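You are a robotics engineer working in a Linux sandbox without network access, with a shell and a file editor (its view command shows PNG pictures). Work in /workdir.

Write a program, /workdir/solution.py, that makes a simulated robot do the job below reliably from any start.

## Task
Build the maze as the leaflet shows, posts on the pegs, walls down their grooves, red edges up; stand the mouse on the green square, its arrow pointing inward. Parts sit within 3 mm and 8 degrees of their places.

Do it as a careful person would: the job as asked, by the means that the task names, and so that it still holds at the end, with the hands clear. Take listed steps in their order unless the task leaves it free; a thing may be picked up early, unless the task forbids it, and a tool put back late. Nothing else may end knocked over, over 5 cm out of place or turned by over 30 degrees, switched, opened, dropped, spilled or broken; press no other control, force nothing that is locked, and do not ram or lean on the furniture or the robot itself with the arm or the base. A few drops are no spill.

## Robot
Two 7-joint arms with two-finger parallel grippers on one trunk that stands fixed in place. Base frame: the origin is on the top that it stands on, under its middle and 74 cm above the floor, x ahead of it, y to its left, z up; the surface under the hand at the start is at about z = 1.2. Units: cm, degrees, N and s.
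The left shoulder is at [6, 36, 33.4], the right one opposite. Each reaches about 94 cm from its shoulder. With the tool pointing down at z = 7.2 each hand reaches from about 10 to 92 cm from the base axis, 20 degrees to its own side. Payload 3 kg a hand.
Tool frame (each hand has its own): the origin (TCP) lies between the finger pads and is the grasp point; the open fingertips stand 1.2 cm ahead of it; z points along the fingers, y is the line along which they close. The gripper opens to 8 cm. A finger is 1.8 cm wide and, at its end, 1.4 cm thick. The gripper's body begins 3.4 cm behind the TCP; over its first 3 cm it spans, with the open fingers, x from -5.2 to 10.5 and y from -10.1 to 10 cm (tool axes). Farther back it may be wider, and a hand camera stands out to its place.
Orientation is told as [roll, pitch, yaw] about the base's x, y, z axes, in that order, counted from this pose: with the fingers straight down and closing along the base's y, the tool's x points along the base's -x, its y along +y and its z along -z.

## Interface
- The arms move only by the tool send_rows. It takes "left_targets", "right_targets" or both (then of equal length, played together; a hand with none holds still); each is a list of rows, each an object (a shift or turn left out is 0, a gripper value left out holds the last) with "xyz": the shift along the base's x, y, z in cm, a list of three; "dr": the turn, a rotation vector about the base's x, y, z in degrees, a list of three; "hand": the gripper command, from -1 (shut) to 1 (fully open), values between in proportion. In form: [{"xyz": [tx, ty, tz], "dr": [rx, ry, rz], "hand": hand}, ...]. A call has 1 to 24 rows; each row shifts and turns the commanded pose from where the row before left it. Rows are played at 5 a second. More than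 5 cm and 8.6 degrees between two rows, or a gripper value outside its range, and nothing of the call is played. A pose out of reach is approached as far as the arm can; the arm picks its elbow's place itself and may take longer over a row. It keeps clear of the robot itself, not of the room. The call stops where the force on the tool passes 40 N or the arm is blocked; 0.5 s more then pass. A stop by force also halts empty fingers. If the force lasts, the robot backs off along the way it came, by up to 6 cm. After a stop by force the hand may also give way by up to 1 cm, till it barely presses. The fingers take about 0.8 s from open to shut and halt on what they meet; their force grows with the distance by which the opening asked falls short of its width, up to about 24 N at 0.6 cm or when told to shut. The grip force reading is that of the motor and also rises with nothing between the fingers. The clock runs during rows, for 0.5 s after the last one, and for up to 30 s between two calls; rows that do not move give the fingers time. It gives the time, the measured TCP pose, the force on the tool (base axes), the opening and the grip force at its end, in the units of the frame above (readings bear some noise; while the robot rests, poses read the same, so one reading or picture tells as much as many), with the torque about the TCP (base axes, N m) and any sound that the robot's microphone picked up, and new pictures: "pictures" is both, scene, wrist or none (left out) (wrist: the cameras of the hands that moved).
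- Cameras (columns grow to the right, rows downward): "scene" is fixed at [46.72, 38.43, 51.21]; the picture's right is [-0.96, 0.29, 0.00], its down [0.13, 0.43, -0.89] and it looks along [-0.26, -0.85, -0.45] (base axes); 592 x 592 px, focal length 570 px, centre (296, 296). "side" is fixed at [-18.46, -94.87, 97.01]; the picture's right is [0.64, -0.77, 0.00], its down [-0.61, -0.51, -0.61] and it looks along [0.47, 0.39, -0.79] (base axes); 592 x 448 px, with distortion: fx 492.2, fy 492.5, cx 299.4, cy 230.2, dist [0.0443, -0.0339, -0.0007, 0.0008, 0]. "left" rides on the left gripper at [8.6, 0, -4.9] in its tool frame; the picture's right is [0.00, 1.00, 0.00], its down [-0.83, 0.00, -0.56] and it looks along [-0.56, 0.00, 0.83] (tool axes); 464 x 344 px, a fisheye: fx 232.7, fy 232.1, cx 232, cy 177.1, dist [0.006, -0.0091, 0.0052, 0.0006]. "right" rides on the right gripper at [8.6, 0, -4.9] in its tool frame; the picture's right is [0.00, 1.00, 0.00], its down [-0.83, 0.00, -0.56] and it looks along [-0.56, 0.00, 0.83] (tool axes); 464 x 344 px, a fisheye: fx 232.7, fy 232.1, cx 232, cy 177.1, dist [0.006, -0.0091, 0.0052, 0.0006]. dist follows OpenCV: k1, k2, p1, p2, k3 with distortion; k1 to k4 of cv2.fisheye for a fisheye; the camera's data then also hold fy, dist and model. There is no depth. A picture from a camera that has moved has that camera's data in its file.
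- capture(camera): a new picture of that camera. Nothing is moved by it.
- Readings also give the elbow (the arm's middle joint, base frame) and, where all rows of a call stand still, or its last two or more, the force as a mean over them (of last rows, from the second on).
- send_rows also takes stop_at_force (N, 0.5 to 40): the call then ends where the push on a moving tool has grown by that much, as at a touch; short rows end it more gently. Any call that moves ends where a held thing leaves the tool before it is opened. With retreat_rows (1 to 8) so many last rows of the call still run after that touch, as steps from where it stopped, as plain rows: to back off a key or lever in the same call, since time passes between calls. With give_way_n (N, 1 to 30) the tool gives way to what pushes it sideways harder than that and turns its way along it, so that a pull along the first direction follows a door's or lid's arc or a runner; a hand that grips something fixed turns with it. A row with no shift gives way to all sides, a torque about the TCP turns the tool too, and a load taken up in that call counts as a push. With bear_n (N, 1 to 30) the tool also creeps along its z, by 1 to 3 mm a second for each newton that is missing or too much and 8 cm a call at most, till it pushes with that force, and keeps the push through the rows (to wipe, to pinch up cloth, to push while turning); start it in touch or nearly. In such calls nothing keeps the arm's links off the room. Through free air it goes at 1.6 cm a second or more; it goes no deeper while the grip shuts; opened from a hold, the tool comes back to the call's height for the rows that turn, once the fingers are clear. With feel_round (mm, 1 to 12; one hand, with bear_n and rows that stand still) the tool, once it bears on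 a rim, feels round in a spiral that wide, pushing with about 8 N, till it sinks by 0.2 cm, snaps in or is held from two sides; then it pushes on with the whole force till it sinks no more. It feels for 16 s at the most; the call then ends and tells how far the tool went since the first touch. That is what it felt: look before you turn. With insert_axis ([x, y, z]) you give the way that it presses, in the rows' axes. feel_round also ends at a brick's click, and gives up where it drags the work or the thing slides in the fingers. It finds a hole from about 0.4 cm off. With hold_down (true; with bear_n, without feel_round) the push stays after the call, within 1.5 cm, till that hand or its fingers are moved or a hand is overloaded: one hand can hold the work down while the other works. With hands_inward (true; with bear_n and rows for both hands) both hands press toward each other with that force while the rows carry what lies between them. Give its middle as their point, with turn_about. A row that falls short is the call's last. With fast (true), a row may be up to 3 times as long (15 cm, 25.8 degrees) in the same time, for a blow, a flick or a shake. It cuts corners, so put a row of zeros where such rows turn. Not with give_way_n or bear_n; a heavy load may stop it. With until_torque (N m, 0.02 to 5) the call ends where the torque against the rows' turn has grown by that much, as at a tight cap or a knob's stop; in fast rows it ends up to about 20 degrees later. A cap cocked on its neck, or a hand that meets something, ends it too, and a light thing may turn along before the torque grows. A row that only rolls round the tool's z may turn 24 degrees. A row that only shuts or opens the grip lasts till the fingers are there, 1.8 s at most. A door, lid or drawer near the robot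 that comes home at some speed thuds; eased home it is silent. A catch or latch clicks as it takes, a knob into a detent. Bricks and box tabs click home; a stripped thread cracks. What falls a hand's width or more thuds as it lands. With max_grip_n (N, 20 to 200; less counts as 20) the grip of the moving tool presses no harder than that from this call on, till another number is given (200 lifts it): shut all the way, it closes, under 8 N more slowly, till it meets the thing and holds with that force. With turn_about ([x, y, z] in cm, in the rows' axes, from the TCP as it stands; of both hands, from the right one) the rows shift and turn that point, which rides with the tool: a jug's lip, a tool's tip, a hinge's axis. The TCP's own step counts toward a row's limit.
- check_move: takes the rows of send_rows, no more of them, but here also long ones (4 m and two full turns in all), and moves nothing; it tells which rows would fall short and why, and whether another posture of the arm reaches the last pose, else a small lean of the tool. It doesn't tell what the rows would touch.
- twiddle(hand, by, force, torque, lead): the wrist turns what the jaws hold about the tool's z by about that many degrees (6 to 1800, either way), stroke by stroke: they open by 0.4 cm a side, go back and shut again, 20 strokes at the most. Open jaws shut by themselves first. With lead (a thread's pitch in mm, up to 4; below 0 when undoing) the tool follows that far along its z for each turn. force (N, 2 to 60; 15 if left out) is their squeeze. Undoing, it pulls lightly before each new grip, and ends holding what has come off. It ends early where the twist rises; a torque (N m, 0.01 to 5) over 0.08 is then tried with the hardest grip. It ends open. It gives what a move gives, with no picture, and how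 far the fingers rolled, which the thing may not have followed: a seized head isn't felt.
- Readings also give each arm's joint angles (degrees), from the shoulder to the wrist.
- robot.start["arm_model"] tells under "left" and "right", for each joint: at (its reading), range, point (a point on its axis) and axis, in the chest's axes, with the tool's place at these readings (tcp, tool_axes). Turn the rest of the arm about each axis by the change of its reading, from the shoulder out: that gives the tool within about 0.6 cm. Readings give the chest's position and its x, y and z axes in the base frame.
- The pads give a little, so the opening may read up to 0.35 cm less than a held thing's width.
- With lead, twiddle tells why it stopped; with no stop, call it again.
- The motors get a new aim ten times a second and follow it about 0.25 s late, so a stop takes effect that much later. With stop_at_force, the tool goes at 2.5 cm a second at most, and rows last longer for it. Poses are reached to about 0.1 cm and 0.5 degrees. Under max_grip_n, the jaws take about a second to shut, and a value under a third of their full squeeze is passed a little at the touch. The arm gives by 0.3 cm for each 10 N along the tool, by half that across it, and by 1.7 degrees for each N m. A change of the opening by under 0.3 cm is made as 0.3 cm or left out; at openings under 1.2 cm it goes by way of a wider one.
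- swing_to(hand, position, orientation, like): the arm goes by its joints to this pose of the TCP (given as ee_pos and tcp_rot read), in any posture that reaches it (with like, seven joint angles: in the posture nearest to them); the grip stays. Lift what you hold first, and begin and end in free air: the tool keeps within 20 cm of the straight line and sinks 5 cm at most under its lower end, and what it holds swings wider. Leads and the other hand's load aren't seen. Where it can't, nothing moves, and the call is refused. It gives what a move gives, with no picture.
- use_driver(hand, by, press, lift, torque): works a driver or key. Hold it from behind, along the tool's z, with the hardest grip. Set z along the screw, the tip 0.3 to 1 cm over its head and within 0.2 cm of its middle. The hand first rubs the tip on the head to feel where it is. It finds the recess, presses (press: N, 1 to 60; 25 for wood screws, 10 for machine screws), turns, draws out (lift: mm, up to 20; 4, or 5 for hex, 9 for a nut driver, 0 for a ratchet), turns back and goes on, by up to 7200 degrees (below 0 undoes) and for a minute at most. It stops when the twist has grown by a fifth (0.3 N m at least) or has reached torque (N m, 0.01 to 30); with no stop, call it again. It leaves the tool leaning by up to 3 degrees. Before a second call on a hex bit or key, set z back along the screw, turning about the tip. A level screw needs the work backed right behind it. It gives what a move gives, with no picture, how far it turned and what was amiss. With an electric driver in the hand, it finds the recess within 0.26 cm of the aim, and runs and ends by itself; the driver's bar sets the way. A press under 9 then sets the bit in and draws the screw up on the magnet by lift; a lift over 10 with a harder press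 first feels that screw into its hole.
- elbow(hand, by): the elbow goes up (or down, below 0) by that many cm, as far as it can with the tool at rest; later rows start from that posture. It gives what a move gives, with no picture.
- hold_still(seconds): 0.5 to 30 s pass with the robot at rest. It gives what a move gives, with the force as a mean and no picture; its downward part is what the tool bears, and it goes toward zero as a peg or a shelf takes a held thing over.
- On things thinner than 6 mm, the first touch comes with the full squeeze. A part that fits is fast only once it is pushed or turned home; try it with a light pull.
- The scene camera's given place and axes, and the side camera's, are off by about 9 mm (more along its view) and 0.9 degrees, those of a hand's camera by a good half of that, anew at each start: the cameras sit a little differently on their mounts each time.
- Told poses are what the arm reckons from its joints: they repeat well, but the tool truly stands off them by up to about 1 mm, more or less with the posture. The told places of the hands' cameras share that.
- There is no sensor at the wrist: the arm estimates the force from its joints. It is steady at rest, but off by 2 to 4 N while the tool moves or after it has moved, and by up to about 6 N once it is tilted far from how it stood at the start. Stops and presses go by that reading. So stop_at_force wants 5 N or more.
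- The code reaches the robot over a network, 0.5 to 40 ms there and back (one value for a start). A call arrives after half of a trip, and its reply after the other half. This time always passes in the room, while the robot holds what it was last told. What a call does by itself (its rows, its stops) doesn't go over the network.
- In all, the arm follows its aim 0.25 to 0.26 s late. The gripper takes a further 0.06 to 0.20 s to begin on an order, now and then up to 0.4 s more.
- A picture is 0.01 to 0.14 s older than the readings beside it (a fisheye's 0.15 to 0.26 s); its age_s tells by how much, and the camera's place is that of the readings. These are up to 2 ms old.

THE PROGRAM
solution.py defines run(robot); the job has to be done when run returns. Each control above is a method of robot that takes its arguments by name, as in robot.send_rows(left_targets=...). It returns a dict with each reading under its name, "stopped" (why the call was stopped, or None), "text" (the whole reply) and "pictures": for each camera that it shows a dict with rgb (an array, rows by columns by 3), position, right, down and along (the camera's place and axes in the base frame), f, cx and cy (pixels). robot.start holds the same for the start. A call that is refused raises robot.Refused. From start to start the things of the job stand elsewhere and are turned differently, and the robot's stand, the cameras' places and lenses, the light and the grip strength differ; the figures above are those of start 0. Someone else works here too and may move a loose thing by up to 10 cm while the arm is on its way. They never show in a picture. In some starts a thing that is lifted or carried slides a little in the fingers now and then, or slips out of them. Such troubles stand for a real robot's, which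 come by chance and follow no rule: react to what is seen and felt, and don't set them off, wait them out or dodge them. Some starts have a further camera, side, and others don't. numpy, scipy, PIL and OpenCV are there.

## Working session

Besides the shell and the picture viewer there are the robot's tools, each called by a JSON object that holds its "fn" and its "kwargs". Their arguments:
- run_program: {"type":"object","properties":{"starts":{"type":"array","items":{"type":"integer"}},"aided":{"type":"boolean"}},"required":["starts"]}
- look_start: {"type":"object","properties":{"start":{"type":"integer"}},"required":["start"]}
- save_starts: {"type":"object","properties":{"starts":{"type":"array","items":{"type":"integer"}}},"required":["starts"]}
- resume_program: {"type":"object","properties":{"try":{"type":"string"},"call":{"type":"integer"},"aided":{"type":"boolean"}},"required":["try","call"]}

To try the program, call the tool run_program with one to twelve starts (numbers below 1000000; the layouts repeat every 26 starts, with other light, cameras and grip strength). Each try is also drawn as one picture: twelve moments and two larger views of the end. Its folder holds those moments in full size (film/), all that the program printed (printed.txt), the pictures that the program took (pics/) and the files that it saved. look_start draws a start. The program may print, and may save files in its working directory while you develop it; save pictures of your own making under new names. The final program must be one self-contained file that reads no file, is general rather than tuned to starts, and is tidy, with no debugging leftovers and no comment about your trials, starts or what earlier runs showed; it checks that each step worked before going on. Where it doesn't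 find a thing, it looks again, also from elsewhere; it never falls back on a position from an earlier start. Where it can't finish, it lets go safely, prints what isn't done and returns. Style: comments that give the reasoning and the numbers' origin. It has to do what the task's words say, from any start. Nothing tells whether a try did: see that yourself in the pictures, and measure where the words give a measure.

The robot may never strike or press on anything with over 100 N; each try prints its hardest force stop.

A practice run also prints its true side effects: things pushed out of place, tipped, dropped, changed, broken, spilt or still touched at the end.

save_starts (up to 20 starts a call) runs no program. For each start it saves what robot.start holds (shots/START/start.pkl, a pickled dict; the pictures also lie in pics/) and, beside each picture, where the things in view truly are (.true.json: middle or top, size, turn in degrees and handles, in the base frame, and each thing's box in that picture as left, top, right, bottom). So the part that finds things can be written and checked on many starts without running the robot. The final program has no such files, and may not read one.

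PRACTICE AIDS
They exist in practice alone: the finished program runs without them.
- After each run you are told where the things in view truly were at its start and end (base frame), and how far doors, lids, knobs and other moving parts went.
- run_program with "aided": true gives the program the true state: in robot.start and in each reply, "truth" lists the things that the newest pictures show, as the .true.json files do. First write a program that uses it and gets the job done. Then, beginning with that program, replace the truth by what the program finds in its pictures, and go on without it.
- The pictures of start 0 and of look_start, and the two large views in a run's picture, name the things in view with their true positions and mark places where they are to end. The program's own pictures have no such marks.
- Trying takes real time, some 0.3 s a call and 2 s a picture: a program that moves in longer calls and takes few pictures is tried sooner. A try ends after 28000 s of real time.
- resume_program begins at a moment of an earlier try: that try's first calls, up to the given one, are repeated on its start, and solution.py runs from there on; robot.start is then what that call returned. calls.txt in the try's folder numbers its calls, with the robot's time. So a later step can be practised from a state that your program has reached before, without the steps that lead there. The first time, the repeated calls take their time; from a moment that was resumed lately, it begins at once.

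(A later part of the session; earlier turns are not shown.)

```bash
cd /workdir && cat src/30_view.py src/40_arm.py
```

```text
# ---------------------------------------------------------------------------
# Pictures of a hand's camera, and fitting edges to them
# ---------------------------------------------------------------------------

def camera_pose(picture):
    axes = np.array([picture['right'], picture['down'], picture['along']]).T
    return pose(Rotation.from_matrix(axes).as_matrix(), picture['position'])


def tint(rgb):
    """A channel that is 0 on wood and on all greys, high on red, low on green and yellow.

    Wood and greys span a plane in colour space, about 1.12 R - 2 G + 0.91 B = 0.
    It is fitted anew to follow the colour cast, and held near that by a weak pull."""
    usual = np.array([1.12, -2.0, 0.91]) / norm(np.array([1.12, -2.0, 0.91]))
    colours, normal = rgb[::3, ::3].reshape(-1, 3).astype(float), usual
    for _ in range(6):
        weight = 1 / (1 + (colours @ normal / 2.5) ** 2) ** 2
        moment = (colours.T * weight) @ colours + 2e4 * (np.eye(3) - np.outer(usual, usual))
        normal = np.linalg.eigh(moment)[1][:, 0]
    return (rgb @ (normal * -2 / normal[1])).astype(np.float32)


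def finger_boxes(tool, opening):
    """The fingers thicken from 1.4 cm at the pad to 2.6 cm at the root."""
    return [(tool @ turn('z', side), (-1.0, opening / 2, low), (1.0, opening / 2 + thick, high))
            for side in (0, 180) for low, high, thick in ((-0.6, 1.2, 1.4), (-3.4, -0.6, 2.6))]


class View:
    """A fisheye picture with the pose of the tool that took it."""

    def __init__(self, picture, tool, mount, opening):
        self.rgb, self.tool, self.mount, self.opening = picture['rgb'], tool, mount, opening
        self.focal = np.array([picture['f'], picture['fy']])
        self.centre = np.array([picture['cx'], picture['cy']])
        self.lens = np.r_[picture['dist'][::-1], 1]
        self.colours = cv2.GaussianBlur(self.rgb, (0, 0), 0.8).astype(float).transpose(2, 0, 1)
        self.tint = tint(self.rgb)
        red, _, blue = self.rgb.astype(np.float32).transpose(2, 0, 1)
        # The tint is cut off just past 0, or a cap would seem wider beside the green square.
        self.channels = {RED: np.maximum(self.tint, -3), PRINT: np.maximum(-self.tint, -3),
                         BLUE: np.maximum(blue - red, -10), PALE: blue, SHADE: blue}
        # Even small, blurred caps reach a tint of 30; wood and blue stay under 12.
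        self.reds = (cv2.GaussianBlur(self.tint, (0, 0), 0.8) > 20).astype(np.uint8)
        self.blues = self.colours[2] > 1.4 * self.colours[0] + 6
        # The image circle leaves the corners black.
        self.lit = cv2.erode(cv2.morphologyEx((self.rgb.max(2) > 6).astype(np.uint8), cv2.MORPH_CLOSE,
                                              np.ones((9, 9))), np.ones((7, 7)))

    @property
    def camera(self):
        return self.tool @ self.mount

    def pixels(self, points):
        """Where points, given in the camera's frame, show."""
        across = np.hypot(points[..., 0], points[..., 1]) + 1e-12
        angle = np.arctan2(across, points[..., 2])
        bent = angle * np.polyval(self.lens, np.minimum(angle, 1.3) ** 2) / across
        return points[..., :2] * bent[..., None] * self.focal + self.centre

    def scale(self, frame):
        """Pixels to the cm at a thing."""
        return self.focal[0] / norm(frame[:3, 3] - self.camera[:3, 3])

    def project(self, points):
        return self.pixels(apply(inv(self.camera), points))

    def onto(self, pixels, height):
        """Where the rays of these pixels meet a level plane."""
        bent = (np.asarray(pixels) - self.centre) / self.focal
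        radius = angle = norm(bent) + 1e-12
        for _ in range(4):
            angle = radius / np.polyval(self.lens, np.minimum(angle, 1.3) ** 2)
        rays = np.concatenate([bent * (np.sin(angle) / radius)[..., None], np.cos(angle)[..., None]], -1)
        rays, eye = rays @ self.camera[:3, :3].T, self.camera[:3, 3]
        return eye + rays * ((height - eye[2]) / np.minimum(rays[..., 2:], -1e-3))

    def patches(self, mask, height):
        """The connected patches of a mask, laid on a level plane: for each its
        pose (x along its length), its length and its width."""
        _, labels, stats, _ = cv2.connectedComponentsWithStats(mask.astype(np.uint8) & self.lit)
        for label in np.flatnonzero(stats[1:, cv2.CC_STAT_AREA] >= 8) + 1:
            points = self.onto(np.argwhere(labels == label)[:, ::-1], height)[:, :2]
            (x, y), (length, width), yaw = cv2.minAreaRect(points.astype(np.float32))
            yield flat(x, y, yaw + 90 * (width > length)), max(length, width), min(length, width)

    @staticmethod
    def sample(image, pixels):
        pixels = pixels.astype(np.float32)
        return cv2.remap(image, pixels[..., 0], pixels[..., 1], cv2.INTER_LINEAR)

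    def hand(self):
        """What shows of the hand itself: its fingers, and its body along the picture's lower edge."""
        return finger_boxes(self.tool, self.opening) + [(self.tool, (-2.2, -10.1, -11), (2.2, 10.1, -3.4))]

    def shows(self, points, blockers):
        """Which points lie within the picture with nothing before them."""
        seen = apply(inv(self.camera), points)
        inside = (seen[:, 2] > 0) & (self.sample(self.lit, self.pixels(seen)[None])[0] > 0)
        return inside & ~Boxes(self.hand() + list(blockers)).hide(self.camera[:3, 3], points, 0.12)

    def covered(self, pixels, boxes, grow):
        """Which of these pixels show one of the boxes."""
        result, ends = np.zeros(len(pixels), bool), self.onto(pixels, -1)
        for box in boxes:
            result |= Boxes([box]).hide(self.camera[:3, 3], ends, grow)
        return result

    def trace(self, edges, frame, reach, blockers=()):
        """Looks for the edges of a thing at frame, up to reach pixels to either side.

        Returns the samples found, as (points in the thing's frame, pixels, normals
        in the picture), and how many should have shown."""
        to_camera = inv(self.camera) @ frame
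        seen = moved(edges, to_camera)
        points = seen['point']
        # A white face seen edge on, within 7 degrees, is too thin to show.
        grazing = 0.12 * norm(points) * (edges['channel'] >= PALE)
        keep = ((points * seen['front']).sum(1) < -grazing) & ((points * seen['back']).sum(1) >= 0)
        keep &= self.shows(apply(frame, edges['point']), blockers)
        at = self.pixels(points)
        along = self.pixels(points + 0.01 * seen['along']) - at
        normal = np.c_[-along[:, 1], along[:, 0]] / (norm(along)[:, None] + 1e-12)
        normal *= np.sign(((self.pixels(points + 0.01 * seen['out']) - at) * normal).sum(1))[:, None]
        steps = np.arange(-reach - 2, reach + 2.01, 0.25)
        lines = at[:, None] + steps[:, None] * normal[:, None]
        keep &= self.sample(self.lit, lines).all(1)
        if not keep.any():
            return (np.zeros((0, 3)), np.zeros((0, 2)), np.zeros((0, 2))), 0
        edges, at, normal, lines = edges[keep], at[keep], normal[keep], lines[keep]
        channel = edges['channel'][:, None]
        change = np.diff(np.choose(channel, [self.sample(image, lines) for image in self.channels.values()]))
        # The steepest fall, nearer ones preferred; then the centre of the fall round it.
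        fall, middles = np.where(channel == SHADE, np.abs(change), np.maximum(-change, 0)), (steps[1:] + steps[:-1]) / 2
        smooth = cv2.GaussianBlur(fall, (9, 1), 2) * np.exp(-0.5 * (middles / reach) ** 2)
        found = middles[np.where(np.abs(middles) <= reach, smooth, 0).argmax(1)]
        for _ in range(3):
            weight = fall * np.clip(4.5 - 2 * np.abs(middles - found[:, None]), 0, 1)
            found = (weight * middles).sum(1) / (weight.sum(1) + 1e-6)
        # The grain is under 2 grey levels; the kit's edges fall by 30 and more.
        good = (weight.sum(1) > 16) & (np.abs(found) < reach)
        return (edges['point'][good], (at + found[:, None] * normal)[good], normal[good]), len(edges)

    def misses(self, traced, to_camera):
        """By how many pixels the traced samples miss, with the thing at this pose in the camera's frame."""
        points, pixels, normals = traced
        return ((self.pixels(apply(to_camera, points)) - pixels) * normals).sum(1)


def solve(misses, start, spread, scale):
    """Robust least squares: misses(x) in pixels, good to about scale; x is
    expected within spread of 0."""
    x, spread = np.array(start, float), np.asarray(spread, float)
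    for _ in range(5):
        miss = misses(x)
        slope = np.array([(misses(x + step) - miss) / 1e-3 for step in np.eye(len(x)) * 1e-3])
        weight = 1 / (1 + (miss / scale) ** 2) ** 2 / scale ** 2
        x -= np.linalg.solve((slope * weight) @ slope.T + np.diag(spread ** -2.0),
                             (slope * weight) @ miss + x / spread ** 2)
    return x


def fit(views, edges, frame, spread, reaches, blockers=()):
    """Moves a thing from frame, by about spread at the most along and about its
    own axes, till its edges meet the pictures'. Returns its pose and the share
    of the edge samples that then lie within 0.7 pixels."""
    def misses(x):
        return np.concatenate([view.misses(traced, inv(view.camera) @ frame @ twist(x))
                               for view, (traced, _) in zip(views, traces)])

    x = np.zeros(6)
    for reach in reaches:
        traces = [view.trace(edges, frame @ twist(x), reach, blockers) for view in views]
        x = solve(misses, x, spread, max(0.4, reach / 2.5))
    return frame @ twist(x), (np.abs(misses(x)) < 0.7).sum() / max(sum(due for _, due in traces), 8)


# ---------------------------------------------------------------------------
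# An arm: its joints, its shape and its moves
# ---------------------------------------------------------------------------

class Failed(Exception):
    """A step did not work; the text says which."""


class Stuck(Failed):
    """No step is possible with what is known."""


class Slipped(Exception):
    """A part has left the fingers at this pose."""

    def __init__(self, kind, frame):
        super().__init__(f'a {kind} slipped out of the fingers')
        self.kind, self.frame = kind, frame


class Held:
    """A part in a hand that stands at tool in the part's frame: the grip, the opening that the
    fingers read on it, and its pose in the tool's frame, both as expected and as last seen."""

    def __init__(self, grip, width, tool):
        self.kind, self.grip, self.width = grip.kind, grip, width
        self.expected = self.frame = inv(tool)
        self.slid = False
        self.offers = 0  # how often it was held out to the other hand


def about(axis, angles):
    """Rotation matrices about y or z for an array of angles in radians."""
    cos, sin, zero = np.cos(angles), np.sin(angles), np.zeros_like(angles)
    rows = ([cos, -sin, zero, sin, cos, zero, zero, zero, zero + 1] if axis == 'z' else
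            [cos, zero, sin, zero, zero + 1, zero, -sin, zero, cos])
    return np.stack(rows, -1).reshape(-1, 3, 3)


def balls(xs, ys, zs, radius, more=0):
    """Rows of x, y, z, the true radius, and the radius that the robot keeps off its own body."""
    return [(x, y, z, radius, radius + more) for x in xs for y in ys for z in zs]


# The right hand in the tool's frame, from pictures of one hand by the other; what the robot adds was felt out with check_move.
BULK = np.array(
    balls((0,), np.linspace(-8, 8, 7), (-5.7, -8.6), 2.3, 0.6)                        # the body
    + balls((-5.1,), (-1.2, 1.2), (-4.7, -7.8), 0.4, 0.5)                             # the box on its back
    + balls((9.3,), (0,), (-6.2,), 2.4) + balls((5.5,), (0,), (-7.6,), 1.2)           # the camera on its stalk
    + balls((0,), (0,), (-13.5, -19, -23), 4.6, 0.3)                                  # the wrist
    + balls((0,), (-6.3,), (-13.5,), 2.6, 0.3))
HAND = np.vstack([
    BULK,
    balls((-1.9, 1.9), np.linspace(-9.7, 9.7, 11), (-3.8,), 0.4),  # the body's lower edges
    balls((-1.9, 1.9), (-9.7, 9.7), (-6,), 0.75, 0.2),        # its ends
    balls((-1, 1), (-9.7, 9.7), (-11,), 0, 0.6)])             # the corners over them


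# Either hand as boxes, 0.6 cm larger than life: body, back, camera and wrist.
HAND_BOXES = [((-2.9, -10.7, -11.5), (2.9, 10.7, -2.8)), ((-6.1, -2.2, -8.8), (0, 2.2, -3.7)),
              ((0, -3, -9.4), (12.3, 3, -3.2)), ((-5.2, -5.2, -28), (5.2, 5.2, -8.5)), ((-3.2, -9.5, -17), (3.2, 9.5, -10))]


@functools.lru_cache(256)
def hand_balls(opening):
    """The right hand with its fingers."""
    result = []
    for sign in (1, -1):
        for z, thick in ((1.0, 0.2), (1.0, 1.2), (0.2, 0.2), (0.2, 1.2), (-0.6, 0.2), (-0.6, 1.2), (-1.6, 1.8), (-2.6, 2.35)):
            result += balls((-0.7, 0, 0.7), (sign * (opening / 2 + thick),), (z,), 0.2, 0.7)
    return np.vstack([HAND, result])


def hands_apart(first, second):
    """The gap between two hands, each given as (the tool's pose, opening)."""
    gaps = []
    for (tool, opening), (other, other_opening) in ((first, second), (second, first)):
        boxes, shape = Boxes(finger_boxes(tool, opening) + [(tool, *box) for box in HAND_BOXES]), hand_balls(other_opening)
        gaps.append((boxes.distance(apply(other, shape[:, :3])) - shape[:, 3]).min())
    return min(gaps)


def part_balls(kind, frame):
    """A held part as balls; frame is its pose in the tool's frame."""
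    (half_x, half_y), radius = HALF[kind], 0.3
    result = np.array(balls(np.linspace(radius - half_x, half_x - radius, 2 + int(half_x)),
                            (radius - half_y, half_y - radius), (radius, TALL[kind] - radius), radius))
    result[:, :3] = apply(frame, result[:, :3])
    return result


class Arm:
    # Link lengths, as robot.start['arm_model'] tells them: shoulder to elbow, the
    # elbow's offset, elbow to wrist, the wrist's offset, wrist to TCP.
    UPPER, CROOK, FORE, OFFSET, HAND_LENGTH = 31.6, 8.25, 38.4, 8.8, 20.7
    # The balls of links(): wrist (2), forearm (4), elbow (3), upper arm (2), shoulder (2).
    LINK_RADII = np.array([4.8, 4.5, 3.5, 3.5, 6, 6, 5.7, 5.7, 5.7, 6, 6, 5.8, 5.8])

    def __init__(self, robot, side):
        self.robot, self.side, self.reading = robot, side, robot.hold_still(seconds=0.5)
        model = robot.start['arm_model'][side]
        self.shoulder = np.add(robot.start['chest position'], model['point'][0])
        self.range = np.array(model['range'])
        # The left arm is the right one's mirror image, so it counts its joints 1, 3, 5 and 7 the other way round.
        self.mirror = np.array([1, np.sign(model['axis'][0][2]), 1])
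        self.sense = np.where(np.arange(7) % 2, 1, self.mirror[1])
        self.told_mount = inv(self.tool) @ camera_pose(self.picture())
        self.mount = self.told_mount  # until the camera is calibrated
        self.held = None

    # -- readings --

    @property
    def tool(self):
        return (pose(place=self.reading[self.side + '_ee_pos'])
                @ turn('xyz', self.reading[self.side + '_tcp_rot']) @ DOWN)

    @property
    def joints(self):
        return np.array(self.reading[self.side + '_joint angles'])

    @property
    def opening(self):
        return self.reading[self.side + '_grip_width']

    @property
    def blocked(self):
        """Whether the last call ended because a link met something."""
        return 'blocked' in (self.reading['stopped'] or '')

    def read(self, reading):
        self.reading = reading
        if self.held and self.opening < self.held.width - 0.5:
            lost, self.held = self.held, None
            log('SLIPPED', self) #DEV
            raise Slipped(lost.kind, self.tool @ lost.frame)

    def hand(self, opening):
        """The hand and its fingers as balls."""
        return hand_balls(opening) * (*self.mirror, 1, 1)

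    def shape(self):
        """The same as they are now, with what they hold."""
        return np.vstack([self.hand(self.opening)] + ([part_balls(self.held.kind, self.held.frame)] if self.held else []))

    # -- kinematics --

    def chain(self, postures):
        """For rows of joint angles: how five links are turned, where elbow and wrist are, and the tool's poses."""
        q = np.radians(np.atleast_2d(postures) * self.sense).T
        root = about('z', q[0])
        upper = root @ about('y', q[1]) @ about('z', q[2])
        fore = upper @ about('y', q[3])
        wrist = fore @ about('z', q[4])
        hand = wrist @ about('y', q[5])
        elbow = self.shoulder + upper @ [self.CROOK, 0, self.UPPER]
        centre = elbow + fore @ [-self.CROOK, 0, self.FORE]
        tools = np.tile(np.eye(4), (q.shape[1], 1, 1))
        tools[:, :3, :3] = hand @ about('z', q[6])
        tools[:, :3, 3] = centre + hand @ [-self.OFFSET, 0, self.HAND_LENGTH]
        return root, upper, fore, wrist, hand, elbow, centre, tools

    def links(self, postures):
        """For rows of joint angles: the tool's poses and the middles of the links' balls."""
        root, upper, _, wrist, _, elbow, centre, tools = self.chain(postures)
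        middles = ([centre + wrist @ (at * self.mirror) for at in ([0, 0, 0], [0, 7, 0], [0, 8, -9], [0, 6, -16], [0, 0, -24], [0, 0, -32])]
                   + [elbow + upper @ [0, y, 0] for y in (0, -5.5, 5.5)]
                   + [self.shoulder + upper @ [0, 0, z] for z in (22, 12)]
                   + [self.shoulder + root @ [0, y, 0] for y in (-7, 7)])
        return tools, np.stack(middles, 1)

    def freedom(self, postures):
        """The Jacobian's least singular value, in m and radians. Under about 0.05 the
        joints have to race for a small move, and the robot refuses to carry things."""
        root, upper, fore, wrist, hand, elbow, centre, tools = self.chain(postures)
        axes = np.stack([root @ Z, root @ Y, upper @ Z, upper @ Y, fore @ Z, wrist @ Y, hand @ Z], 1)
        tcp = tools[:, :3, 3]
        levers = np.stack([tcp - point for point in [self.shoulder] * 3 + [elbow, centre, centre, tcp]], 1)
        jacobian = np.concatenate([np.cross(axes, levers) / 100, axes], -1)
        return np.sqrt(np.abs(np.linalg.eigvalsh(jacobian.transpose(0, 2, 1) @ jacobian)[:, 0]))

    def postures(self, tool):
        """All postures that reach a pose, one for each degree of joint 7 and each branch."""
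        q7 = np.radians(np.arange(*self.range[6]) * self.sense[6])
        hand = tool[:3, :3] @ about('z', -q7)
        back = (self.shoulder - tool[:3, 3]) @ hand + [-self.OFFSET, 0, self.HAND_LENGTH]
        upper, fore = np.hypot(self.CROOK, self.UPPER), np.hypot(self.CROOK, self.FORE)
        found = []
        with np.errstate(invalid='ignore'):
            # The distance from wrist to shoulder sets the elbow, its direction joints 5 and 6.
            q4 = (np.arccos((norm(back) ** 2 - upper ** 2 - fore ** 2) / (2 * upper * fore))
                  + np.arctan2(self.CROOK, self.UPPER) + np.arctan2(self.CROOK, self.FORE))
            seen = -(about('y', -q4) @ [self.CROOK, 0, self.UPPER] + [-self.CROOK, 0, self.FORE])
            lean = np.arcsin(-back[:, 1] / seen[:, 0])
            for q5, side in itertools.product((lean, np.pi - lean), (1, -1)):
                q6 = np.arctan2(seen[:, 0] * np.cos(q5), seen[:, 2]) - np.arctan2(back[:, 0], back[:, 2])
                rest = hand @ about('y', -q6) @ about('z', -q5) @ about('y', -q4)
                found.append(np.c_[np.arctan2(side * rest[:, 1, 2], side * rest[:, 0, 2]), side * np.arccos(rest[:, 2, 2]),
                                   np.arctan2(side * rest[:, 2, 1], -side * rest[:, 2, 0]), q4, q5, q6, q7])
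            found = np.degrees(np.vstack(found)) * self.sense
            found[:, :6] = (found[:, :6] + 180) % 360 - 180
            # The elbow is straight at 27 degrees.
            return found[(self.play(found).min(1) > 1.5) & (found[:, 3] > 35)]

    def play(self, postures):
        """How far each joint is from its ends."""
        return np.minimum(postures - self.range[:, 0], self.range[:, 1] - postures)

    # -- moves --

    def rows_to(self, target, stride):
        """Rows along the straight line from the measured pose to target."""
        tool = self.tool
        way, swing = target[:3, 3] - tool[:3, 3], untwist(target @ inv(tool))[3:]
        count = int(np.ceil(max(norm(way) / stride, norm(swing) / min(8, 5 * stride), 1)))
        return [{'xyz': (way / count).tolist(), 'dr': (swing / count).tolist()}] * count

    def play_rows(self, rows, **options):
        """Tells whether all rows were played."""
        for first in range(0, len(rows), 24):
            try:
                self.read(self.robot.send_rows(**{self.side + '_targets': rows[first:first + 24]}, **options))
            except self.robot.Refused as refusal:
                raise Failed(f'a move of the {self.side} arm was refused: {refusal}')
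            log('rows', self) #DEV
            if self.reading['stopped']:
                return False
        return True

    def can_reach(self, target):
        """Whether the robot itself finds the straight move to a pose clear."""
        row = {'xyz': (target[:3, 3] - self.tool[:3, 3]).tolist(), 'dr': untwist(target @ inv(self.tool))[3:].tolist()}
        text = self.robot.check_move(**{self.side + '_targets': [row]})['text']
        if 'short' in text: note('check_move:', text, self.joints.round().tolist(), target[:3, 3].round(1)) #DEV
        return 'short' not in text

    def move(self, target, stride=2.0, **options):
        """A straight move; tells whether it got there."""
        return (self.play_rows(self.rows_to(target, stride), **options)
                and norm(self.tool[:3, 3] - target[:3, 3]) < 0.5)

    def settle(self, target):
        """Moves on till the readings meet target as well as the joints' friction lets them."""
        for _ in range(3):
            if norm(self.tool[:3, 3] - target[:3, 3]) < 0.05 and angle_between(self.tool, target) < 0.35:
                break
            if not self.move(target, 1.0, stop_at_force=10):
                raise Failed('the hand was held up where it should be free')

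    def rise(self, height):
        """Straight up till the TCP is this high."""
        for _ in range(3):
            if self.tool[2, 3] < height - 0.5:
                self.move(shift(z=height - self.tool[2, 3]) @ self.tool, 1.5)

    def swing(self, posture, halvings=3):
        """Goes by the joints to a posture; tells whether it got there. The robot takes
        the halves of many a swing that it refuses whole, and the shortest as straight moves."""
        tool = self.links(posture)[0][0]
        angles = Rotation.from_matrix((tool @ DOWN)[:3, :3]).as_euler('xyz', degrees=True)
        try:
            self.read(self.robot.swing_to(hand=self.side, position=tool[:3, 3].tolist(),
                                          orientation=angles.tolist(), like=list(map(float, posture))))
        except self.robot.Refused:
            note('REFUSED swing', self.side, self.joints.round().tolist(), np.round(posture).tolist(), tool[:3, 3].round(1), angles.round(), halvings) #DEV
            if halvings:
                return self.swing((self.joints + posture) / 2, halvings - 1) and self.swing(posture, halvings - 1)
            if not (self.can_reach(tool) and self.move(tool)):
                return False
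        log('swing(%d)' % np.abs(posture - self.joints).max(), self) #DEV
        if self.reading['stopped'] or norm(self.tool[:3, 3] - tool[:3, 3]) > 1:
            raise Failed(f'the {self.side} arm was stopped in a swing: {self.reading["stopped"]}')
        # The arm has a say in where its elbow goes; from a quite different posture, the planned way on is void.
        return np.abs(posture - self.joints).max() < 35

    def jaws(self, opening):
        self.play_rows([{'hand': float(np.clip(opening / 4 - 1, -1, 1))}])

    def picture(self):
        return self.robot.capture(camera=self.side)['pictures'][self.side]

    def look(self):
        """A picture at rest: it is up to 0.26 s old, and the arm follows its aim as late."""
        self.read(self.robot.hold_still(seconds=0.5))
        picture = self.picture()
        view = View(picture, camera_pose(picture) @ inv(self.told_mount), self.mount, self.opening)
        keep(view, picture, self) #DEV
        return view
```

```bash
cd /workdir && cat src/50_room.py src/60_sight.py
```

```text
# ---------------------------------------------------------------------------
# What is in the way, and ways round it
# ---------------------------------------------------------------------------

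# The robot's camera mast (foot, plate and leaning pole) and the back of an arm's base.
MAST = [(np.eye(4), (-3.5, -3.5, 0), (3.5, 3.5, 8.5)), (np.eye(4), (-12, -2.9, 8.5), (7.2, 2.9, 10.5)),
        (shift(z=9) @ turn('y', -10), (-2.5, -2.5, 0), (2.5, 2.5, 90))]
BASE_BACK = (-15.5, -9.5, 0), (-4, 9.5, 7)
# Upright columns as the robot reckons them (felt out with check_move): radius, bottom, top.
MAST_FOOT, BASE_FOOT, BASE_NECK = (4.3, 0, 3.5), (7.15, 4.5, 14.2), (6.0, 0, 33.4)
FOOT_ASIDE = (0.4, 0.65)  # a base's foot lies this far ahead of its axis and toward the mast
FOOT_GUARD = 9.0          # a standing part that is forced nearer to the foot's middle wedges fast under its bulge
# The board is screwed to a bench that stands in a corner of the room.
BOARD_AHEAD = 36.0                   # of the robot, give or take 2 cm
BENCH_BACK, BENCH_END = 38.0, -60.0  # from the board's middle
# Further along it stand a scrap tray, another kit and that kit's leaflet.
NEIGHBOURS = [((-14, 57, 0), (4, 80, 5)), ((-14, 80, 0), (4, 150, 14)), ((5, 66, 0), (BENCH_BACK, 150, 27))]
# The leaflet leans back by 30 degrees; its frame lies in the middle of its lower edge.
LEAFLET_LEAN, LEAFLET_HALF, LEAFLET_LENGTH = 30.0, 21.5, 30.0
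LEAFLET_FOOT = 18.0  # behind the board's middle, give or take a few cm


class Loose:
    """A part that is not built in yet, and from how far it was seen."""

    def __init__(self, kind, frame, seen_from=np.inf):
        self.kind, self.frame, self.seen_from = kind, frame, seen_from
        self.presses = 0  # how often it was pressed toward a seat
        self.escapes = 0  # how often a hand came for it in vain

    @property
    def upright(self):
        return self.frame[2, 2] > 0.998

    @property
    def standing(self):
        """Upright on the table or on the board's floor."""
        return self.upright and min(abs(self.frame[2, 3]), abs(self.frame[2, 3] - FLOOR)) < 0.05

    @property
    def middle(self):
        return middle_of(self.kind, self.frame)


class Room:
    """What is known to be where."""

    def __init__(self, arms):
        self.arms = arms
        self.feet = np.array([arm.shoulder[:2] + FOOT_ASIDE * np.sign(arm.shoulder[:2] * (1, -1)) for arm in arms])
        self.board = None
        self.leaflet = None
        self.built = []    # slots
        self.loose = []
        self.mishaps = []  # (arm, the tool's pose at which something went wrong)

    def things(self, without=()):
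        """The board and all parts as boxes, but for the given slots and loose parts."""
        if self.board is None:
            return []
        half_x, half_y = 1.5 * PITCH + 1, 2 * PITCH + 1
        boxes = [(self.board, (-half_x, -half_y, 0), (half_x, half_y, FLOOR))]
        boxes += [box_of(slot[0], self.board @ seat(slot)) for slot in RIM + self.built if slot not in without]
        boxes += [(self.board @ seat(slot), (-PEG[0], -PEG[0], 0), (PEG[0], PEG[0], PEG[1])) for slot in LEAFLET[0]]
        return boxes + [box for part in self.loose if part not in without for box in solids(part.kind, part.frame)]

    def caps(self):
        """Boxes round all that is red and not a standing loose part."""
        tops = [box_of(slot[0], self.board @ seat(slot)) for slot in RIM + self.built]
        return ([(frame, (x, y, high[2] - CAP), high) for frame, (x, y, _), high in tops]
                + [box_of(part.kind, part.frame) for part in self.loose if not part.standing])

    def easel(self):
        """The leaflet's stand as a box; as wide as it may be while its place is not known."""
        frame, half = self.leaflet, LEAFLET_HALF
        if frame is None:
            frame, half = ((shift(x=BOARD_AHEAD + LEAFLET_FOOT - 3), 200) if self.board is None else
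                           (self.board @ shift(x=LEAFLET_FOOT - 1), LEAFLET_HALF + 6))
        return frame @ turn('y', LEAFLET_LEAN), (0, -half, 0), (16, half, LEAFLET_LENGTH)

    def blockers(self, looking=None):
        """The big things that may stand between an arm's camera and the table, as boxes."""
        boxes = MAST + [self.easel()]
        for arm in self.arms:
            boxes += [(shift(*arm.shoulder[:2]), (-6.5, -6.5, 0), (6.5, 6.5, arm.shoulder[2])), (shift(*arm.shoulder[:2]), *BASE_BACK)]
            middles = arm.links(arm.joints)[1][0]
            boxes += [(pose(place=middle), (-0.8 * radius,) * 3, (0.8 * radius,) * 3) for middle, radius in zip(middles, Arm.LINK_RADII)]
        if looking and looking.held:
            boxes.append(box_of(looking.held.kind, looking.tool @ looking.held.frame))
        return boxes

    def off_feet(self, points):
        """How far points stay outside the guards round the arms' bases."""
        return norm(points[..., None, :2] - self.feet).min() - FOOT_GUARD

    def on_board(self, point):
        x, y, _ = apply(inv(self.board), point)
        return abs(x) < 1.5 * PITCH + 1.3 and abs(y) < 2 * PITCH + 1.3

    def on_table(self, point):
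        """Whether a place is on the bench near the board, but not on the board or under the leaflet."""
        x, y, _ = apply(inv(self.board), point)
        under_leaflet = Boxes([self.easel()]).distance(np.r_[point[:2], 1]) < 0
        return -45 < x < BENCH_BACK and BENCH_END < y < NEIGHBOURS[0][0][1] and not self.on_board(point) and not under_leaflet

    def floor(self, point):
        return FLOOR * self.on_board(point)

    def parked(self, arm):
        """A high posture, turned to the arm's own side as far as the room's wall lets it."""
        options = np.array([[q1, -25, 0, 120, 0, 85, np.clip(q1, -45, 0)] for q1 in range(-70, 1, 10)], float)
        end = -50 if self.board is None else self.board[1, 3] + BENCH_END
        return options[np.argmax(arm.links(options)[0][:, 1, 3] > end + 15)]


class Space:
    """The free space of one arm, with the other in a given posture.

    Gaps are what is left beyond a margin. The robot stops by itself 2 cm short of its own
    body, and keeps a wrist's two balls yet farther from the other arm (felt out with check_move);
    the room's walls and the leaflet are known to about half of 1 cm."""
    OWN_MARGIN, WRIST_MARGINS, ROOM_MARGIN = 2.0, (5.5, 2.3), 1.0

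    def __init__(self, room, arm, other_posture, without=()):
        self.room, self.arm = room, arm
        other = next(each for each in room.arms if each is not arm)
        tools, middles = other.links(other_posture)
        self.other = (np.vstack([middles[0], apply(tools[0], [(0, -6, -5), (0, 6, -5), (9, 0, -6), (0, 0, -14), (0, 0, -22)])]),
                      np.r_[Arm.LINK_RADII, 7, 7, 3, 7, 5])
        self.columns = ([(np.zeros(2), *MAST_FOOT)] + [(foot, *BASE_FOOT) for foot in room.feet]
                        + [(each.shoulder[:2], *BASE_NECK) for each in room.arms])
        self.backs = Boxes((shift(*each.shoulder[:2]), *BASE_BACK) for each in room.arms)
        self.furniture = Boxes(MAST + [room.easel()] + ([] if room.board is None else [(room.board, *box) for box in NEIGHBOURS]))
        self.things = Boxes(room.things(without))

    def _gap(self, points, radii):
        own = np.minimum(self.backs.distance(points), (norm(points[..., None, :] - self.other[0]) - self.other[1]).min(-1))
        for middle, radius, bottom, top in self.columns:
            across, over = norm(points[..., :2] - middle) - radius, np.maximum(points[..., 2] - top, bottom - points[..., 2])
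            own = np.minimum(own, np.where(over > 0, np.hypot(np.maximum(across, 0), over), across))
        x, y = (BOARD_AHEAD - 3, -np.inf) if self.room.board is None else self.room.board[:2, 3]
        room = np.minimum(self.furniture.distance(points), np.minimum(x + BENCH_BACK - points[..., 0], points[..., 1] - y - BENCH_END))
        return (np.minimum(own - self.OWN_MARGIN, room - self.ROOM_MARGIN) - radii).min(-1)

    def hand_gaps(self, tools, shape):
        """For poses of the tool: the gaps of these balls to the big things, to the parts and to the table."""
        points = np.einsum('nij,kj->nki', tools[:, :3, :3], shape[:, :3]) + tools[:, None, :3, 3]
        heights = points[..., 2] - shape[:, 3]
        near, gaps = heights < FLOOR + HEIGHT + 4, np.full(heights.shape, np.inf)
        gaps[near] = self.things.distance(points[near])
        return self._gap(points, shape[:, 4]), (gaps - shape[:, 3]).min(-1), heights.min(-1)

    def link_gaps(self, postures):
        """The gaps of the arm's links, and of its wrist and hand to its own shoulder."""
        tools, middles = self.arm.links(postures)
        radii = Arm.LINK_RADII
        gap = np.minimum(self._gap(middles[:, :10], radii[:10]), (middles[:, :10, 2] - radii[:10]).min(1) - 7)
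        hand = np.einsum('nij,kj->nki', tools[:, :3, :3], BULK[:, :3] * self.arm.mirror) + tools[:, None, :3, 3]
        front, front_radii = np.concatenate([middles[:, :3], hand], 1), np.r_[radii[:3], BULK[:, 3]]
        own = (norm(front[:, :, None] - middles[:, None, 10:]) - front_radii[:, None] - radii[10:]).min((1, 2))
        other = ((norm(middles[:, :2, None] - self.other[0]) - self.other[1]).min(2) - radii[:2] - self.WRIST_MARGINS).min(1)
        return np.minimum(gap, np.minimum(own, other) - self.OWN_MARGIN)

    def postures(self, tool):
        """The clear postures at a pose, and how awkward each is (about 1 for each fault)."""
        postures = self.arm.postures(tool)
        # Each has a twin with joints 1 and 3 half a turn round. From the more wound-up of the two there is hardly a way back.
        postures = postures[np.abs(postures[:, [0, 2]]).sum(1) < 190]
        gap = self.link_gaps(postures)
        postures, gap = postures[gap > 0], gap[gap > 0]
        middles = self.arm.links(postures)[1]
        plane = np.cross(middles[:, 0] - self.arm.shoulder, Z)
        elbow_out = np.abs(((middles[:, 6] - self.arm.shoulder) * plane).sum(1)) / norm(plane)
        return postures, ((np.maximum(1 - self.arm.play(postures) / 15, 0) ** 2).sum(1) + elbow_out / 40
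                          + np.maximum(1 - gap / 3, 0) + np.maximum(55 - postures[:, 3], 0) / 15
                          + np.maximum(30 - middles[:, 6, 2], 0) / 5 + np.maximum(2 - self.arm.freedom(postures) / 0.04, 0)
                          + 1.5 * (np.abs(postures[:, 4]) > 100))

    def distrust(self, tool):
        """The cost of going again to where something went wrong; twice the very same is enough."""
        cost = 0
        for arm, old in self.room.mishaps:
            distance, angle = norm(old[:3, 3] - tool[:3, 3]), angle_between(old, tool)
            if arm is self.arm and distance < 4 and angle < 40:
                cost += 3 if distance < 1 and angle < 8 else 0.5
        return cost if cost < 6 else np.inf

    def descent(self, tools, shape, least=0.15, leeway=0.0):
        """For a line of poses from the lowest up: how awkward they are, and the postures at the highest
        from which the arm can follow them, best first. The hand keeps least off the parts and the
        table; it may use up leeway of the margin round the big things."""
        big, *others = np.min(self.hand_gaps(np.array(tools), shape), 1)
        small = min(*others, 4)
        if big < -leeway or min(others) < least or self.distrust(tools[0]) == np.inf:
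            return np.inf, []
        postures, cost = self.postures(tools[0])
        for tool in tools[1:]:
            higher, higher_cost = self.postures(tool)
            change = np.abs(higher[:, None] - postures).max(-1)
            total = np.where(change < 30, np.maximum(cost, higher_cost[:, None]) + change / 100, np.inf).min(1, initial=np.inf)
            postures, cost = higher[total < np.inf], total[total < np.inf]
        if not len(postures):
            return np.inf, []
        order = np.argsort(cost)
        order = order[cost[order] < cost.min() + 0.5]
        return cost.min() + max(1 - big / 2, 0) + max(1 - small / 0.6, 0) + self.distrust(tools[0]), postures[order]

    def route(self, start, goal, shape, detour, freedom):
        """Postures through which the arm swings clear from start to goal, or None.

        swing_to goes straight by the joints as long as the tool keeps within 20 cm of
        its line and sinks less than 5 cm, so longer legs are cut in halves."""
        def gaps(postures):
            big, small, height = self.hand_gaps(self.arm.links(postures)[0], shape)
            return np.array([np.minimum(big, self.link_gaps(postures)), small, height, self.arm.freedom(postures)]).min(1)

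        def line(first, last):
            return np.linspace(first, last, 3 + int(np.abs(last - first).max() / 3))

        def clear(first, last):
            return (gaps(line(first, last)) > least).all()

        def legs(first, last):
            places = self.arm.links(line(first, last))[0][:, :3, 3]
            astray = norm(places - np.linspace(places[0], places[-1], len(places))).max()
            if astray < 16 and places[:, 2].min() > min(places[0, 2], places[-1, 2]) - 3:
                return [last]
            return legs(first, (first + last) / 2) + legs((first + last) / 2, last)

        # The hand stays over parts that are not known yet, and nowhere comes closer to things than at its ends.
        least = np.minimum(gaps(np.array([start, goal])), (2, 3, HEIGHT + 2, freedom)) - (0.3, 0.3, 0.3, 0.005)
        if not detour and clear(start, goal):
            return legs(start, goal)
        # Clear paths grow from both ends, by way of random postures ever farther off the line, till two of them meet.
        dice, trees = np.random.default_rng(detour), ([[start]], [[goal]])
        for spread in np.geomspace(6, 60, 900):
            via = start + dice.random() * (goal - start) + dice.normal(0, spread, 7)
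            via = np.clip(via, self.arm.range[:, 0] + 8, self.arm.range[:, 1] - 8)
            if via[3] > 35 and (gaps(via[None]) > least).all():
                # From either end itself if that is clear, else from the nearest of its paths.
                paths = [next((path + [via] for path in tree[:1] + sorted(tree[1:], key=lambda path: norm(path[-1] - via))[:2]
                               if clear(path[-1], via)), None) for tree in trees]
                if all(paths):
                    path = paths[0] + paths[1][-2::-1]
                    return sum(map(legs, path, path[1:]), [])
                for tree, path in zip(trees, paths):
                    tree += [path] if path else []
        return None


# ---------------------------------------------------------------------------
# Finding things in a picture
# ---------------------------------------------------------------------------

LEVEL = np.array([1, 1, 0.01, 0.01, 0.01, 10])  # how a part that stands on the table may lie off a guess
# The share of its top's edges that makes a part sure; the cap of a wall that lies flat reaches about 0.7.
SURE = {'post': 0.6, 'wall': 0.8, 'mouse': 0.6}


def find_board(view):
    """The board's pose, guessed from its two printed squares and fitted by its edges; or None."""
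    (red, green, blue), hue = view.rgb.astype(float).transpose(2, 0, 1), view.tint
    yellow = (hue < -15) & (green < red) & (blue < 0.35 * green)
    masks = (hue < -40) & (green > 1.2 * red), cv2.dilate(yellow.astype(np.uint8), np.ones((3, 3))) > 0
    starts, goals = ([frame[:3, 3] + FLOOR * Z for frame, length, width in view.patches(mask, FLOOR)
                      if SQUARE < width and length < 3 * SQUARE] for mask in masks)
    eye, across = view.camera[:3, 3], node(*CHEQUERED_CELL) - node(*GREEN_CELL)
    for start, goal in itertools.product(starts, goals):
        # The known distance of the squares makes up for the camera's uncertain height.
        scale = norm(across) / norm(goal - start)
        if abs(scale - 1) < 0.15:
            yaw = np.degrees(np.arctan2(*(goal - start)[1::-1]) - np.arctan2(*across[1::-1]))
            guess = pose(place=eye + ((start + goal) / 2 - eye) * scale - FLOOR * Z) @ turn('z', yaw)
            board, share = fit([view], BOARD_EDGES, guess, [1, 1, 1, 1.5, 1.5, 2], (6, 4, 3, 2, 2), rim_boxes(guess))
            note('board share', share, untwist(board).round(2)) #DEV
            if share > 0.55:
                return board
    return None


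def rim_boxes(board):
    return [box_of(slot[0], board @ seat(slot)) for slot in RIM]


def fit_standing(view, kind, guess, blockers):
    """The pose of a part that stands near guess, and the share of its top's edges that agree."""
    return fit([view], TOP_EDGES[kind], guess, LEVEL, (max(2, 0.35 * view.scale(guess)), 2, 2), blockers)


def outline(kind, frame, margin=0.0):
    """Points round the top of a part."""
    half_x, half_y = np.add(HALF[kind], margin)
    return apply(frame, [(x * half_x, y * half_y, TALL[kind]) for x in (-1, -0.5, 0, 0.5, 1) for y in (-1, 1)])


def guess_standing(view, reds, floor):
    """Red patches of a cap's size, and red marks beside a blue patch, as (kind, poses to try)."""
    noses = [frame for frame, length, width in view.patches(view.blues, floor + 0.5) if 1.5 < width and length < 8]
    for frame, length, width in view.patches(reds, floor + TALL['mouse']):
        for nose in noses:
            if 0.7 < width and length < 2.8 and 1.2 < apart(frame, nose) < 3.6:
                yaw = np.degrees(np.arctan2(*(nose - frame)[1::-1, 3]))
                yield 'mouse', [flat(*frame[:2, 3], yaw + more, floor) @ shift(x=-BLOCK_AT) for more in (0, -20, 20)]
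    for frame, length, width in view.patches(reds, floor + HEIGHT):
        frame = shift(z=floor) @ frame
        blur = 2 / view.scale(frame)
        if 7 < length < 9.5 + blur and width < 1.7 + blur:
            yield 'wall', [frame]
        elif 1.0 < width and length < 2.4 + blur:
            yield 'post', [frame @ turn('z', yaw) for yaw in (0, 30, 60)]  # too small for its patch to tell its turn


def find_standing(view, floor, wanted, blockers, caps):
    """The parts that stand on a floor, in full view at places that are wanted, as
    (kind, pose). The red of caps, which are known to be something else, is left out."""
    reds, found = view.reds.copy(), []
    reds[reds > 0] = ~view.covered(np.argwhere(reds)[:, ::-1], caps, 0.25)
    for kind, guesses in guess_standing(view, reds, floor):
        # The mouse's arrow, or a piece of a wall's cap, must not pass for a post.
        taken = Boxes(box_of(*each) for each in found).distance(guesses[0][:3, 3] + Z) < 0.3
        margin = 0.3 if kind == 'post' else -1.0 if kind == 'mouse' else -0.3
        if not taken and wanted(guesses[0][:3, 3]) and view.shows(outline(kind, guesses[0], margin), blockers).all():
            frame, share = max((fit_standing(view, kind, guess, blockers) for guess in guesses), key=lambda result: result[1])
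            note('  seen', kind, frame[:3, 3].round(2), round(yaw_of(frame), 1), round(share, 2)) #DEV
            if share > SURE[kind]:
                found.append((kind, frame))
    return found


def find_leaflet(view, board):
    """The leaflet's frame, from where its sides stand out against the wood; or None."""
    guess = board @ shift(x=LEAFLET_FOOT)
    lean, across, up = turn('y', LEAFLET_LEAN), np.arange(-32, 32, 0.2), np.linspace(2, 12, 11)
    pixels = view.project(apply(guess @ lean, [[(0, y, z) for y in across] for z in up]))
    red, _, blue = view.sample(view.rgb, pixels).astype(float).transpose(2, 0, 1)
    paper = np.median(blue / (red + 1), 0)  # white, grey and black have twice the wood's share of blue
    span, rim = round(2 * LEAFLET_HALF / 0.2), 8
    step = np.convolve(paper, np.repeat([1, -1], rim), 'same')
    start = rim + np.argmax(step[rim:-span - rim] - step[span + rim:-rim])
    guess = guess @ shift(y=across[start] + LEAFLET_HALF)
    edges = moved(np.concatenate([edge(side * LEAFLET_HALF, Z, np.linspace(1, 13, 25), side, -X, NONE, PALE)
                                  for side in (Y, -Y)]), lean)
    frame, share = fit([view], edges, guess, [1, 1, 0.01, 0.01, 0.01, 1], (6, 4, 2, 2), rim_boxes(board))
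    note('leaflet', untwist(inv(board) @ frame).round(2), round(share, 2)) #DEV
    return frame if share > 0.5 else None


def fit_held(view, held, tool):
    """The pose of a held part in the frame of the tool that holds it, the share of
    its edges that agree, and whether it has slid.

    The pads leave it free only to slide along them and to swivel between them. A free fit
    always agrees a little better, so it counts only if it is clearly better and clearly elsewhere."""
    upright = held.grip.upright
    edges, top = (moved(each[held.kind], held.expected) for each in (ALL_EDGES if upright else FALLEN_EDGES, TOP_EDGES))
    fingers = finger_boxes(tool, held.width)

    def fit_from(start, coarse, fine):
        if upright:
            start, _ = fit([view], top, start, coarse, (10, 6, 4), fingers)
        return fit([view], edges, start, fine, (4, 3, 2, 2) if upright else (8, 6, 4, 3, 2), fingers)

    firm, share = fit_from(tool, *[(0.15, 0.1, 0.15, 0.3, 0.3, 0.3)] * 2)
    starts = [shift(z=-drop) @ tool @ turn('y', swivel) for drop in (0, 0.6, 1.2) for swivel in (0, -10, 10)]
    if held.kind == 'wall' and share < 0.6:  # its long sides alone reach about that, wherever it is along them
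        starts += [pose(place=along * (tool @ held.expected)[:3, 0]) @ tool for along in (-2.4, -1.6, -0.8, 0.8, 1.6, 2.4)]
    free, free_share = max((fit_from(start, (0.5, 0.1, 0.5, 0.3, 5, 0.3), (0.3, 0.1, 0.3, 0.3, 5, 0.3)) for start in starts),
                           key=lambda result: result[1])
    corners = outline(held.kind, held.expected)
    slid = free_share > share + 0.15 and norm(view.project(apply(free, corners)) - view.project(apply(firm, corners))).max() > 2
    note('held', untwist(inv(tool @ held.expected) @ (free if slid else firm) @ held.expected).round(2), round(share, 2), round(free_share, 2), 'SLID' * int(slid)) #DEV
    return inv(tool) @ (free if slid else firm) @ held.expected, free_share if slid else share, slid


# ---------------------------------------------------------------------------
# Finding parts that have fallen
# ---------------------------------------------------------------------------

def strange(view, known):
    """For every second row and column: 1 where an unknown part shows, -1 where the
    table or the board does, and 0 where that is unclear or one of the known boxes shows.

    Upward faces are bright and neutral, with 1.5 to 1.7 times the wood's share of blue;
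    upright faces are dim and take on the wood's colour; the board is under a quarter as bright as the wood."""
    red, _, blue = view.colours[:, ::2, ::2]
    hue, lit = view.tint[::2, ::2], view.lit[::2, ::2] > 0
    wood = lit & (blue < 0.7 * red) & (red > 40) & (np.abs(hue) < 10)
    if wood.sum() < 300:
        wood = lit & (hue > 20)
        blue = blue / 0.55
    else:
        blue = blue / np.median(blue[wood] / red[wood])
    bright = np.percentile(red[wood], 70) if wood.any() else 140
    signs = -1.0 * ((blue < 1.17 * red) | (blue < 0.55 * bright) | (hue < -15))
    signs[((blue > 1.38 * red) & (blue > bright) & (hue > -15)) | (view.reds | view.blues)[::2, ::2] > 0] = 1
    signs = cv2.morphologyEx(signs, cv2.MORPH_CLOSE, np.ones((3, 3))) * lit  # over a post's dark groove
    signs[signs != 0] *= ~view.covered(2 * np.argwhere(signs)[:, ::-1], view.hand() + known, 0.2)
    return signs.astype(np.float32)


def faces(low, high):
    """Rows of a point on a box's faces and its normal, which is as long as its share of the area."""
    middle, half, rows = np.add(high, low) / 2, np.subtract(high, low) / 2, []
    for axis, sign in itertools.product(range(3), (1, -1)):
        counts = np.where(np.arange(3) == axis, 1, np.ceil(half / 0.4)).astype(int)
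        grid, normal = (np.array(list(np.ndindex(*counts))) * 2 + 1 - counts) * half / counts, sign * np.eye(3)[axis]
        rows += [np.r_[middle + point + half * normal, normal * 4 * half.prod() / half[axis] / len(grid)] for point in grid]
    return np.array(rows)


def skin(kind):
    """The same for a part. Of the mouse, only the bare circuit board and the block have any area: its wheels are black."""
    half_x, half_y = WALL_BODY if kind == 'wall' else HALF[kind][0], HALF[kind][1]
    if kind != 'mouse':
        return faces((-half_x, -half_y, 0), (half_x, half_y, HEIGHT))
    plate = faces((-half_x, -PLATE[0][1], PLATE_FACES[0]), (half_x, PLATE[0][1], PLATE_FACES[1]))
    bare = (np.abs(plate[:, 1]) < np.interp(plate[:, 0], *np.transpose(PLATE))) & ((plate[:, 0] > BLOCK_AT + BLOCK_HALF) | (plate[:, 5] < 0))
    block = faces((BLOCK_AT - BLOCK_HALF, -BLOCK_HALF, PLATE_FACES[1]), (BLOCK_AT + BLOCK_HALF, BLOCK_HALF, TALL[kind]))
    wheels = faces(AXLE - (0.8, half_y, AXLE[2]), AXLE + (0.8, half_y, AXLE[2])) * np.repeat([1, 0], 3)
    return np.vstack([plate[bare], block[(block[:, 4] == 0) & (block[:, 5] >= 0)], wheels])


def cover(views, signs, kind, seed, things):
    """The pose near seed in which a part covers most of what is strange in these pictures and
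    least of the table, and that area. The best poses of each round, shaken ever less, make the next."""
    points, normals = np.hsplit(skin(kind) - (0, 0, TALL[kind] / 2, 0, 0, 0), 2)
    maps = [cv2.GaussianBlur(each, (0, 0), 0.8) for each in signs]

    def areas(turns, middles):
        placed, facing = points @ turns.transpose(0, 2, 1) + middles[:, None], normals @ turns.transpose(0, 2, 1)
        total = 0
        for view, image in zip(views, maps):
            rays = view.camera[:3, 3] - placed
            seen = np.maximum((facing * rays).sum(-1) / norm(rays), 0)
            total = total + (seen * view.sample(image, view.project(placed) / 2)).sum(1) / len(views)
        # It rests on the table or on something, and within nothing.
        heights = np.minimum(things.distance(placed[:, ::5]), placed[:, ::5, 2]).min(1)
        return total - 3 * np.abs(heights)

    dice, count = np.random.default_rng(0), 400
    leans = dice.normal(0, 30, (count, 2)) * (dice.random((count, 2)) < 0.4)
    leans[:, 0] += dice.choice((0, 90, 180), count, p=(0.2, 0.4, 0.4) if kind == 'mouse' else (0.15, 0.85, 0))
    turns = Rotation.from_euler('xyz', np.c_[leans, dice.uniform(0, 360, count)], degrees=True)
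    middles = seed + dice.normal(0, 1, (count, 3))
    for shake in np.geomspace(1, 0.05, 16):
        best = np.repeat(np.argsort(-areas(turns.as_matrix(), middles))[:20], 8)
        turns = Rotation.from_rotvec(dice.normal(0, 14 * shake, (len(best), 3)), degrees=True) * turns[best]
        middles = middles[best] + dice.normal(0, 0.7 * shake, (len(best), 3))
    area = areas(turns.as_matrix(), middles)
    return pose(turns[area.argmax()].as_matrix(), middles[area.argmax()]) @ shift(z=-TALL[kind] / 2), area.max()


def fit_fallen(views, kind, guess, blockers, leeway):
    """The pose of a part that lies about at guess, and the share of its edges that agree.
    One that lies flat can only shift and turn on its floor; any other by about leeway in cm."""
    up = np.abs(guess[2, :3]) > 0.9999
    spread = np.r_[np.where(up, 0.01, 0.5), np.where(up, 6, 0.01)] if up.any() else np.repeat([leeway, 15 * leeway], 3)
    return fit(views, FALLEN_EDGES[kind], guess, spread, (4, 3, 2, 2), blockers)


def find_fallen(views, seed, floor, things, blockers):
    """The part that lies at seed, as (kind, pose); or None. The first of things is the board."""
    blockers = things[1:] + blockers
    signs = [strange(view, blockers) for view in views]
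    near = Boxes(box for box in things if Boxes([box]).distance(seed) < 9)
    round_seed = seed + np.mgrid[-2:2:9j, -2:2:9j, 0:0:1j].reshape(3, 9, 9).T
    blue = np.mean([view.sample(view.blues[::2, ::2] * each, view.project(round_seed) / 2) for view, each in zip(views, signs)])
    kinds = ['mouse'] if blue > 0.05 else ['post', 'wall']
    (guess, area), kind = max(((cover(views, signs, kind, seed, near), kind) for kind in kinds), key=lambda result: result[0][1])
    # Only the edges tell top from foot and nose from tail. Most parts come to lie flat, so that is believed sooner.
    results, pivot = [], PLATE_FACES[0] if kind == 'mouse' else HEIGHT / 2
    for end in [guess] + [guess @ shift(z=pivot) @ turn(axis, 180) @ shift(z=-pivot) for axis in ('xyz' if kind == 'mouse' else 'x')]:
        results.append(fit_fallen(views, kind, end, blockers, 0.4))
        frame, share = fit_fallen(views, kind, laid_flat(kind, end, floor), blockers, 0.4)
        results.append((frame, share + 0.06))
    frame, share = max(results, key=lambda result: result[1])
    note('fallen', kind, middle_of(kind, frame).round(2), frame[2, :3].round(2), 'area', round(area, 1), 'shares', [round(float(each), 2) for _, each in results]) #DEV
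    return (kind, frame) if area > 1.2 and share > 0.45 else None
```

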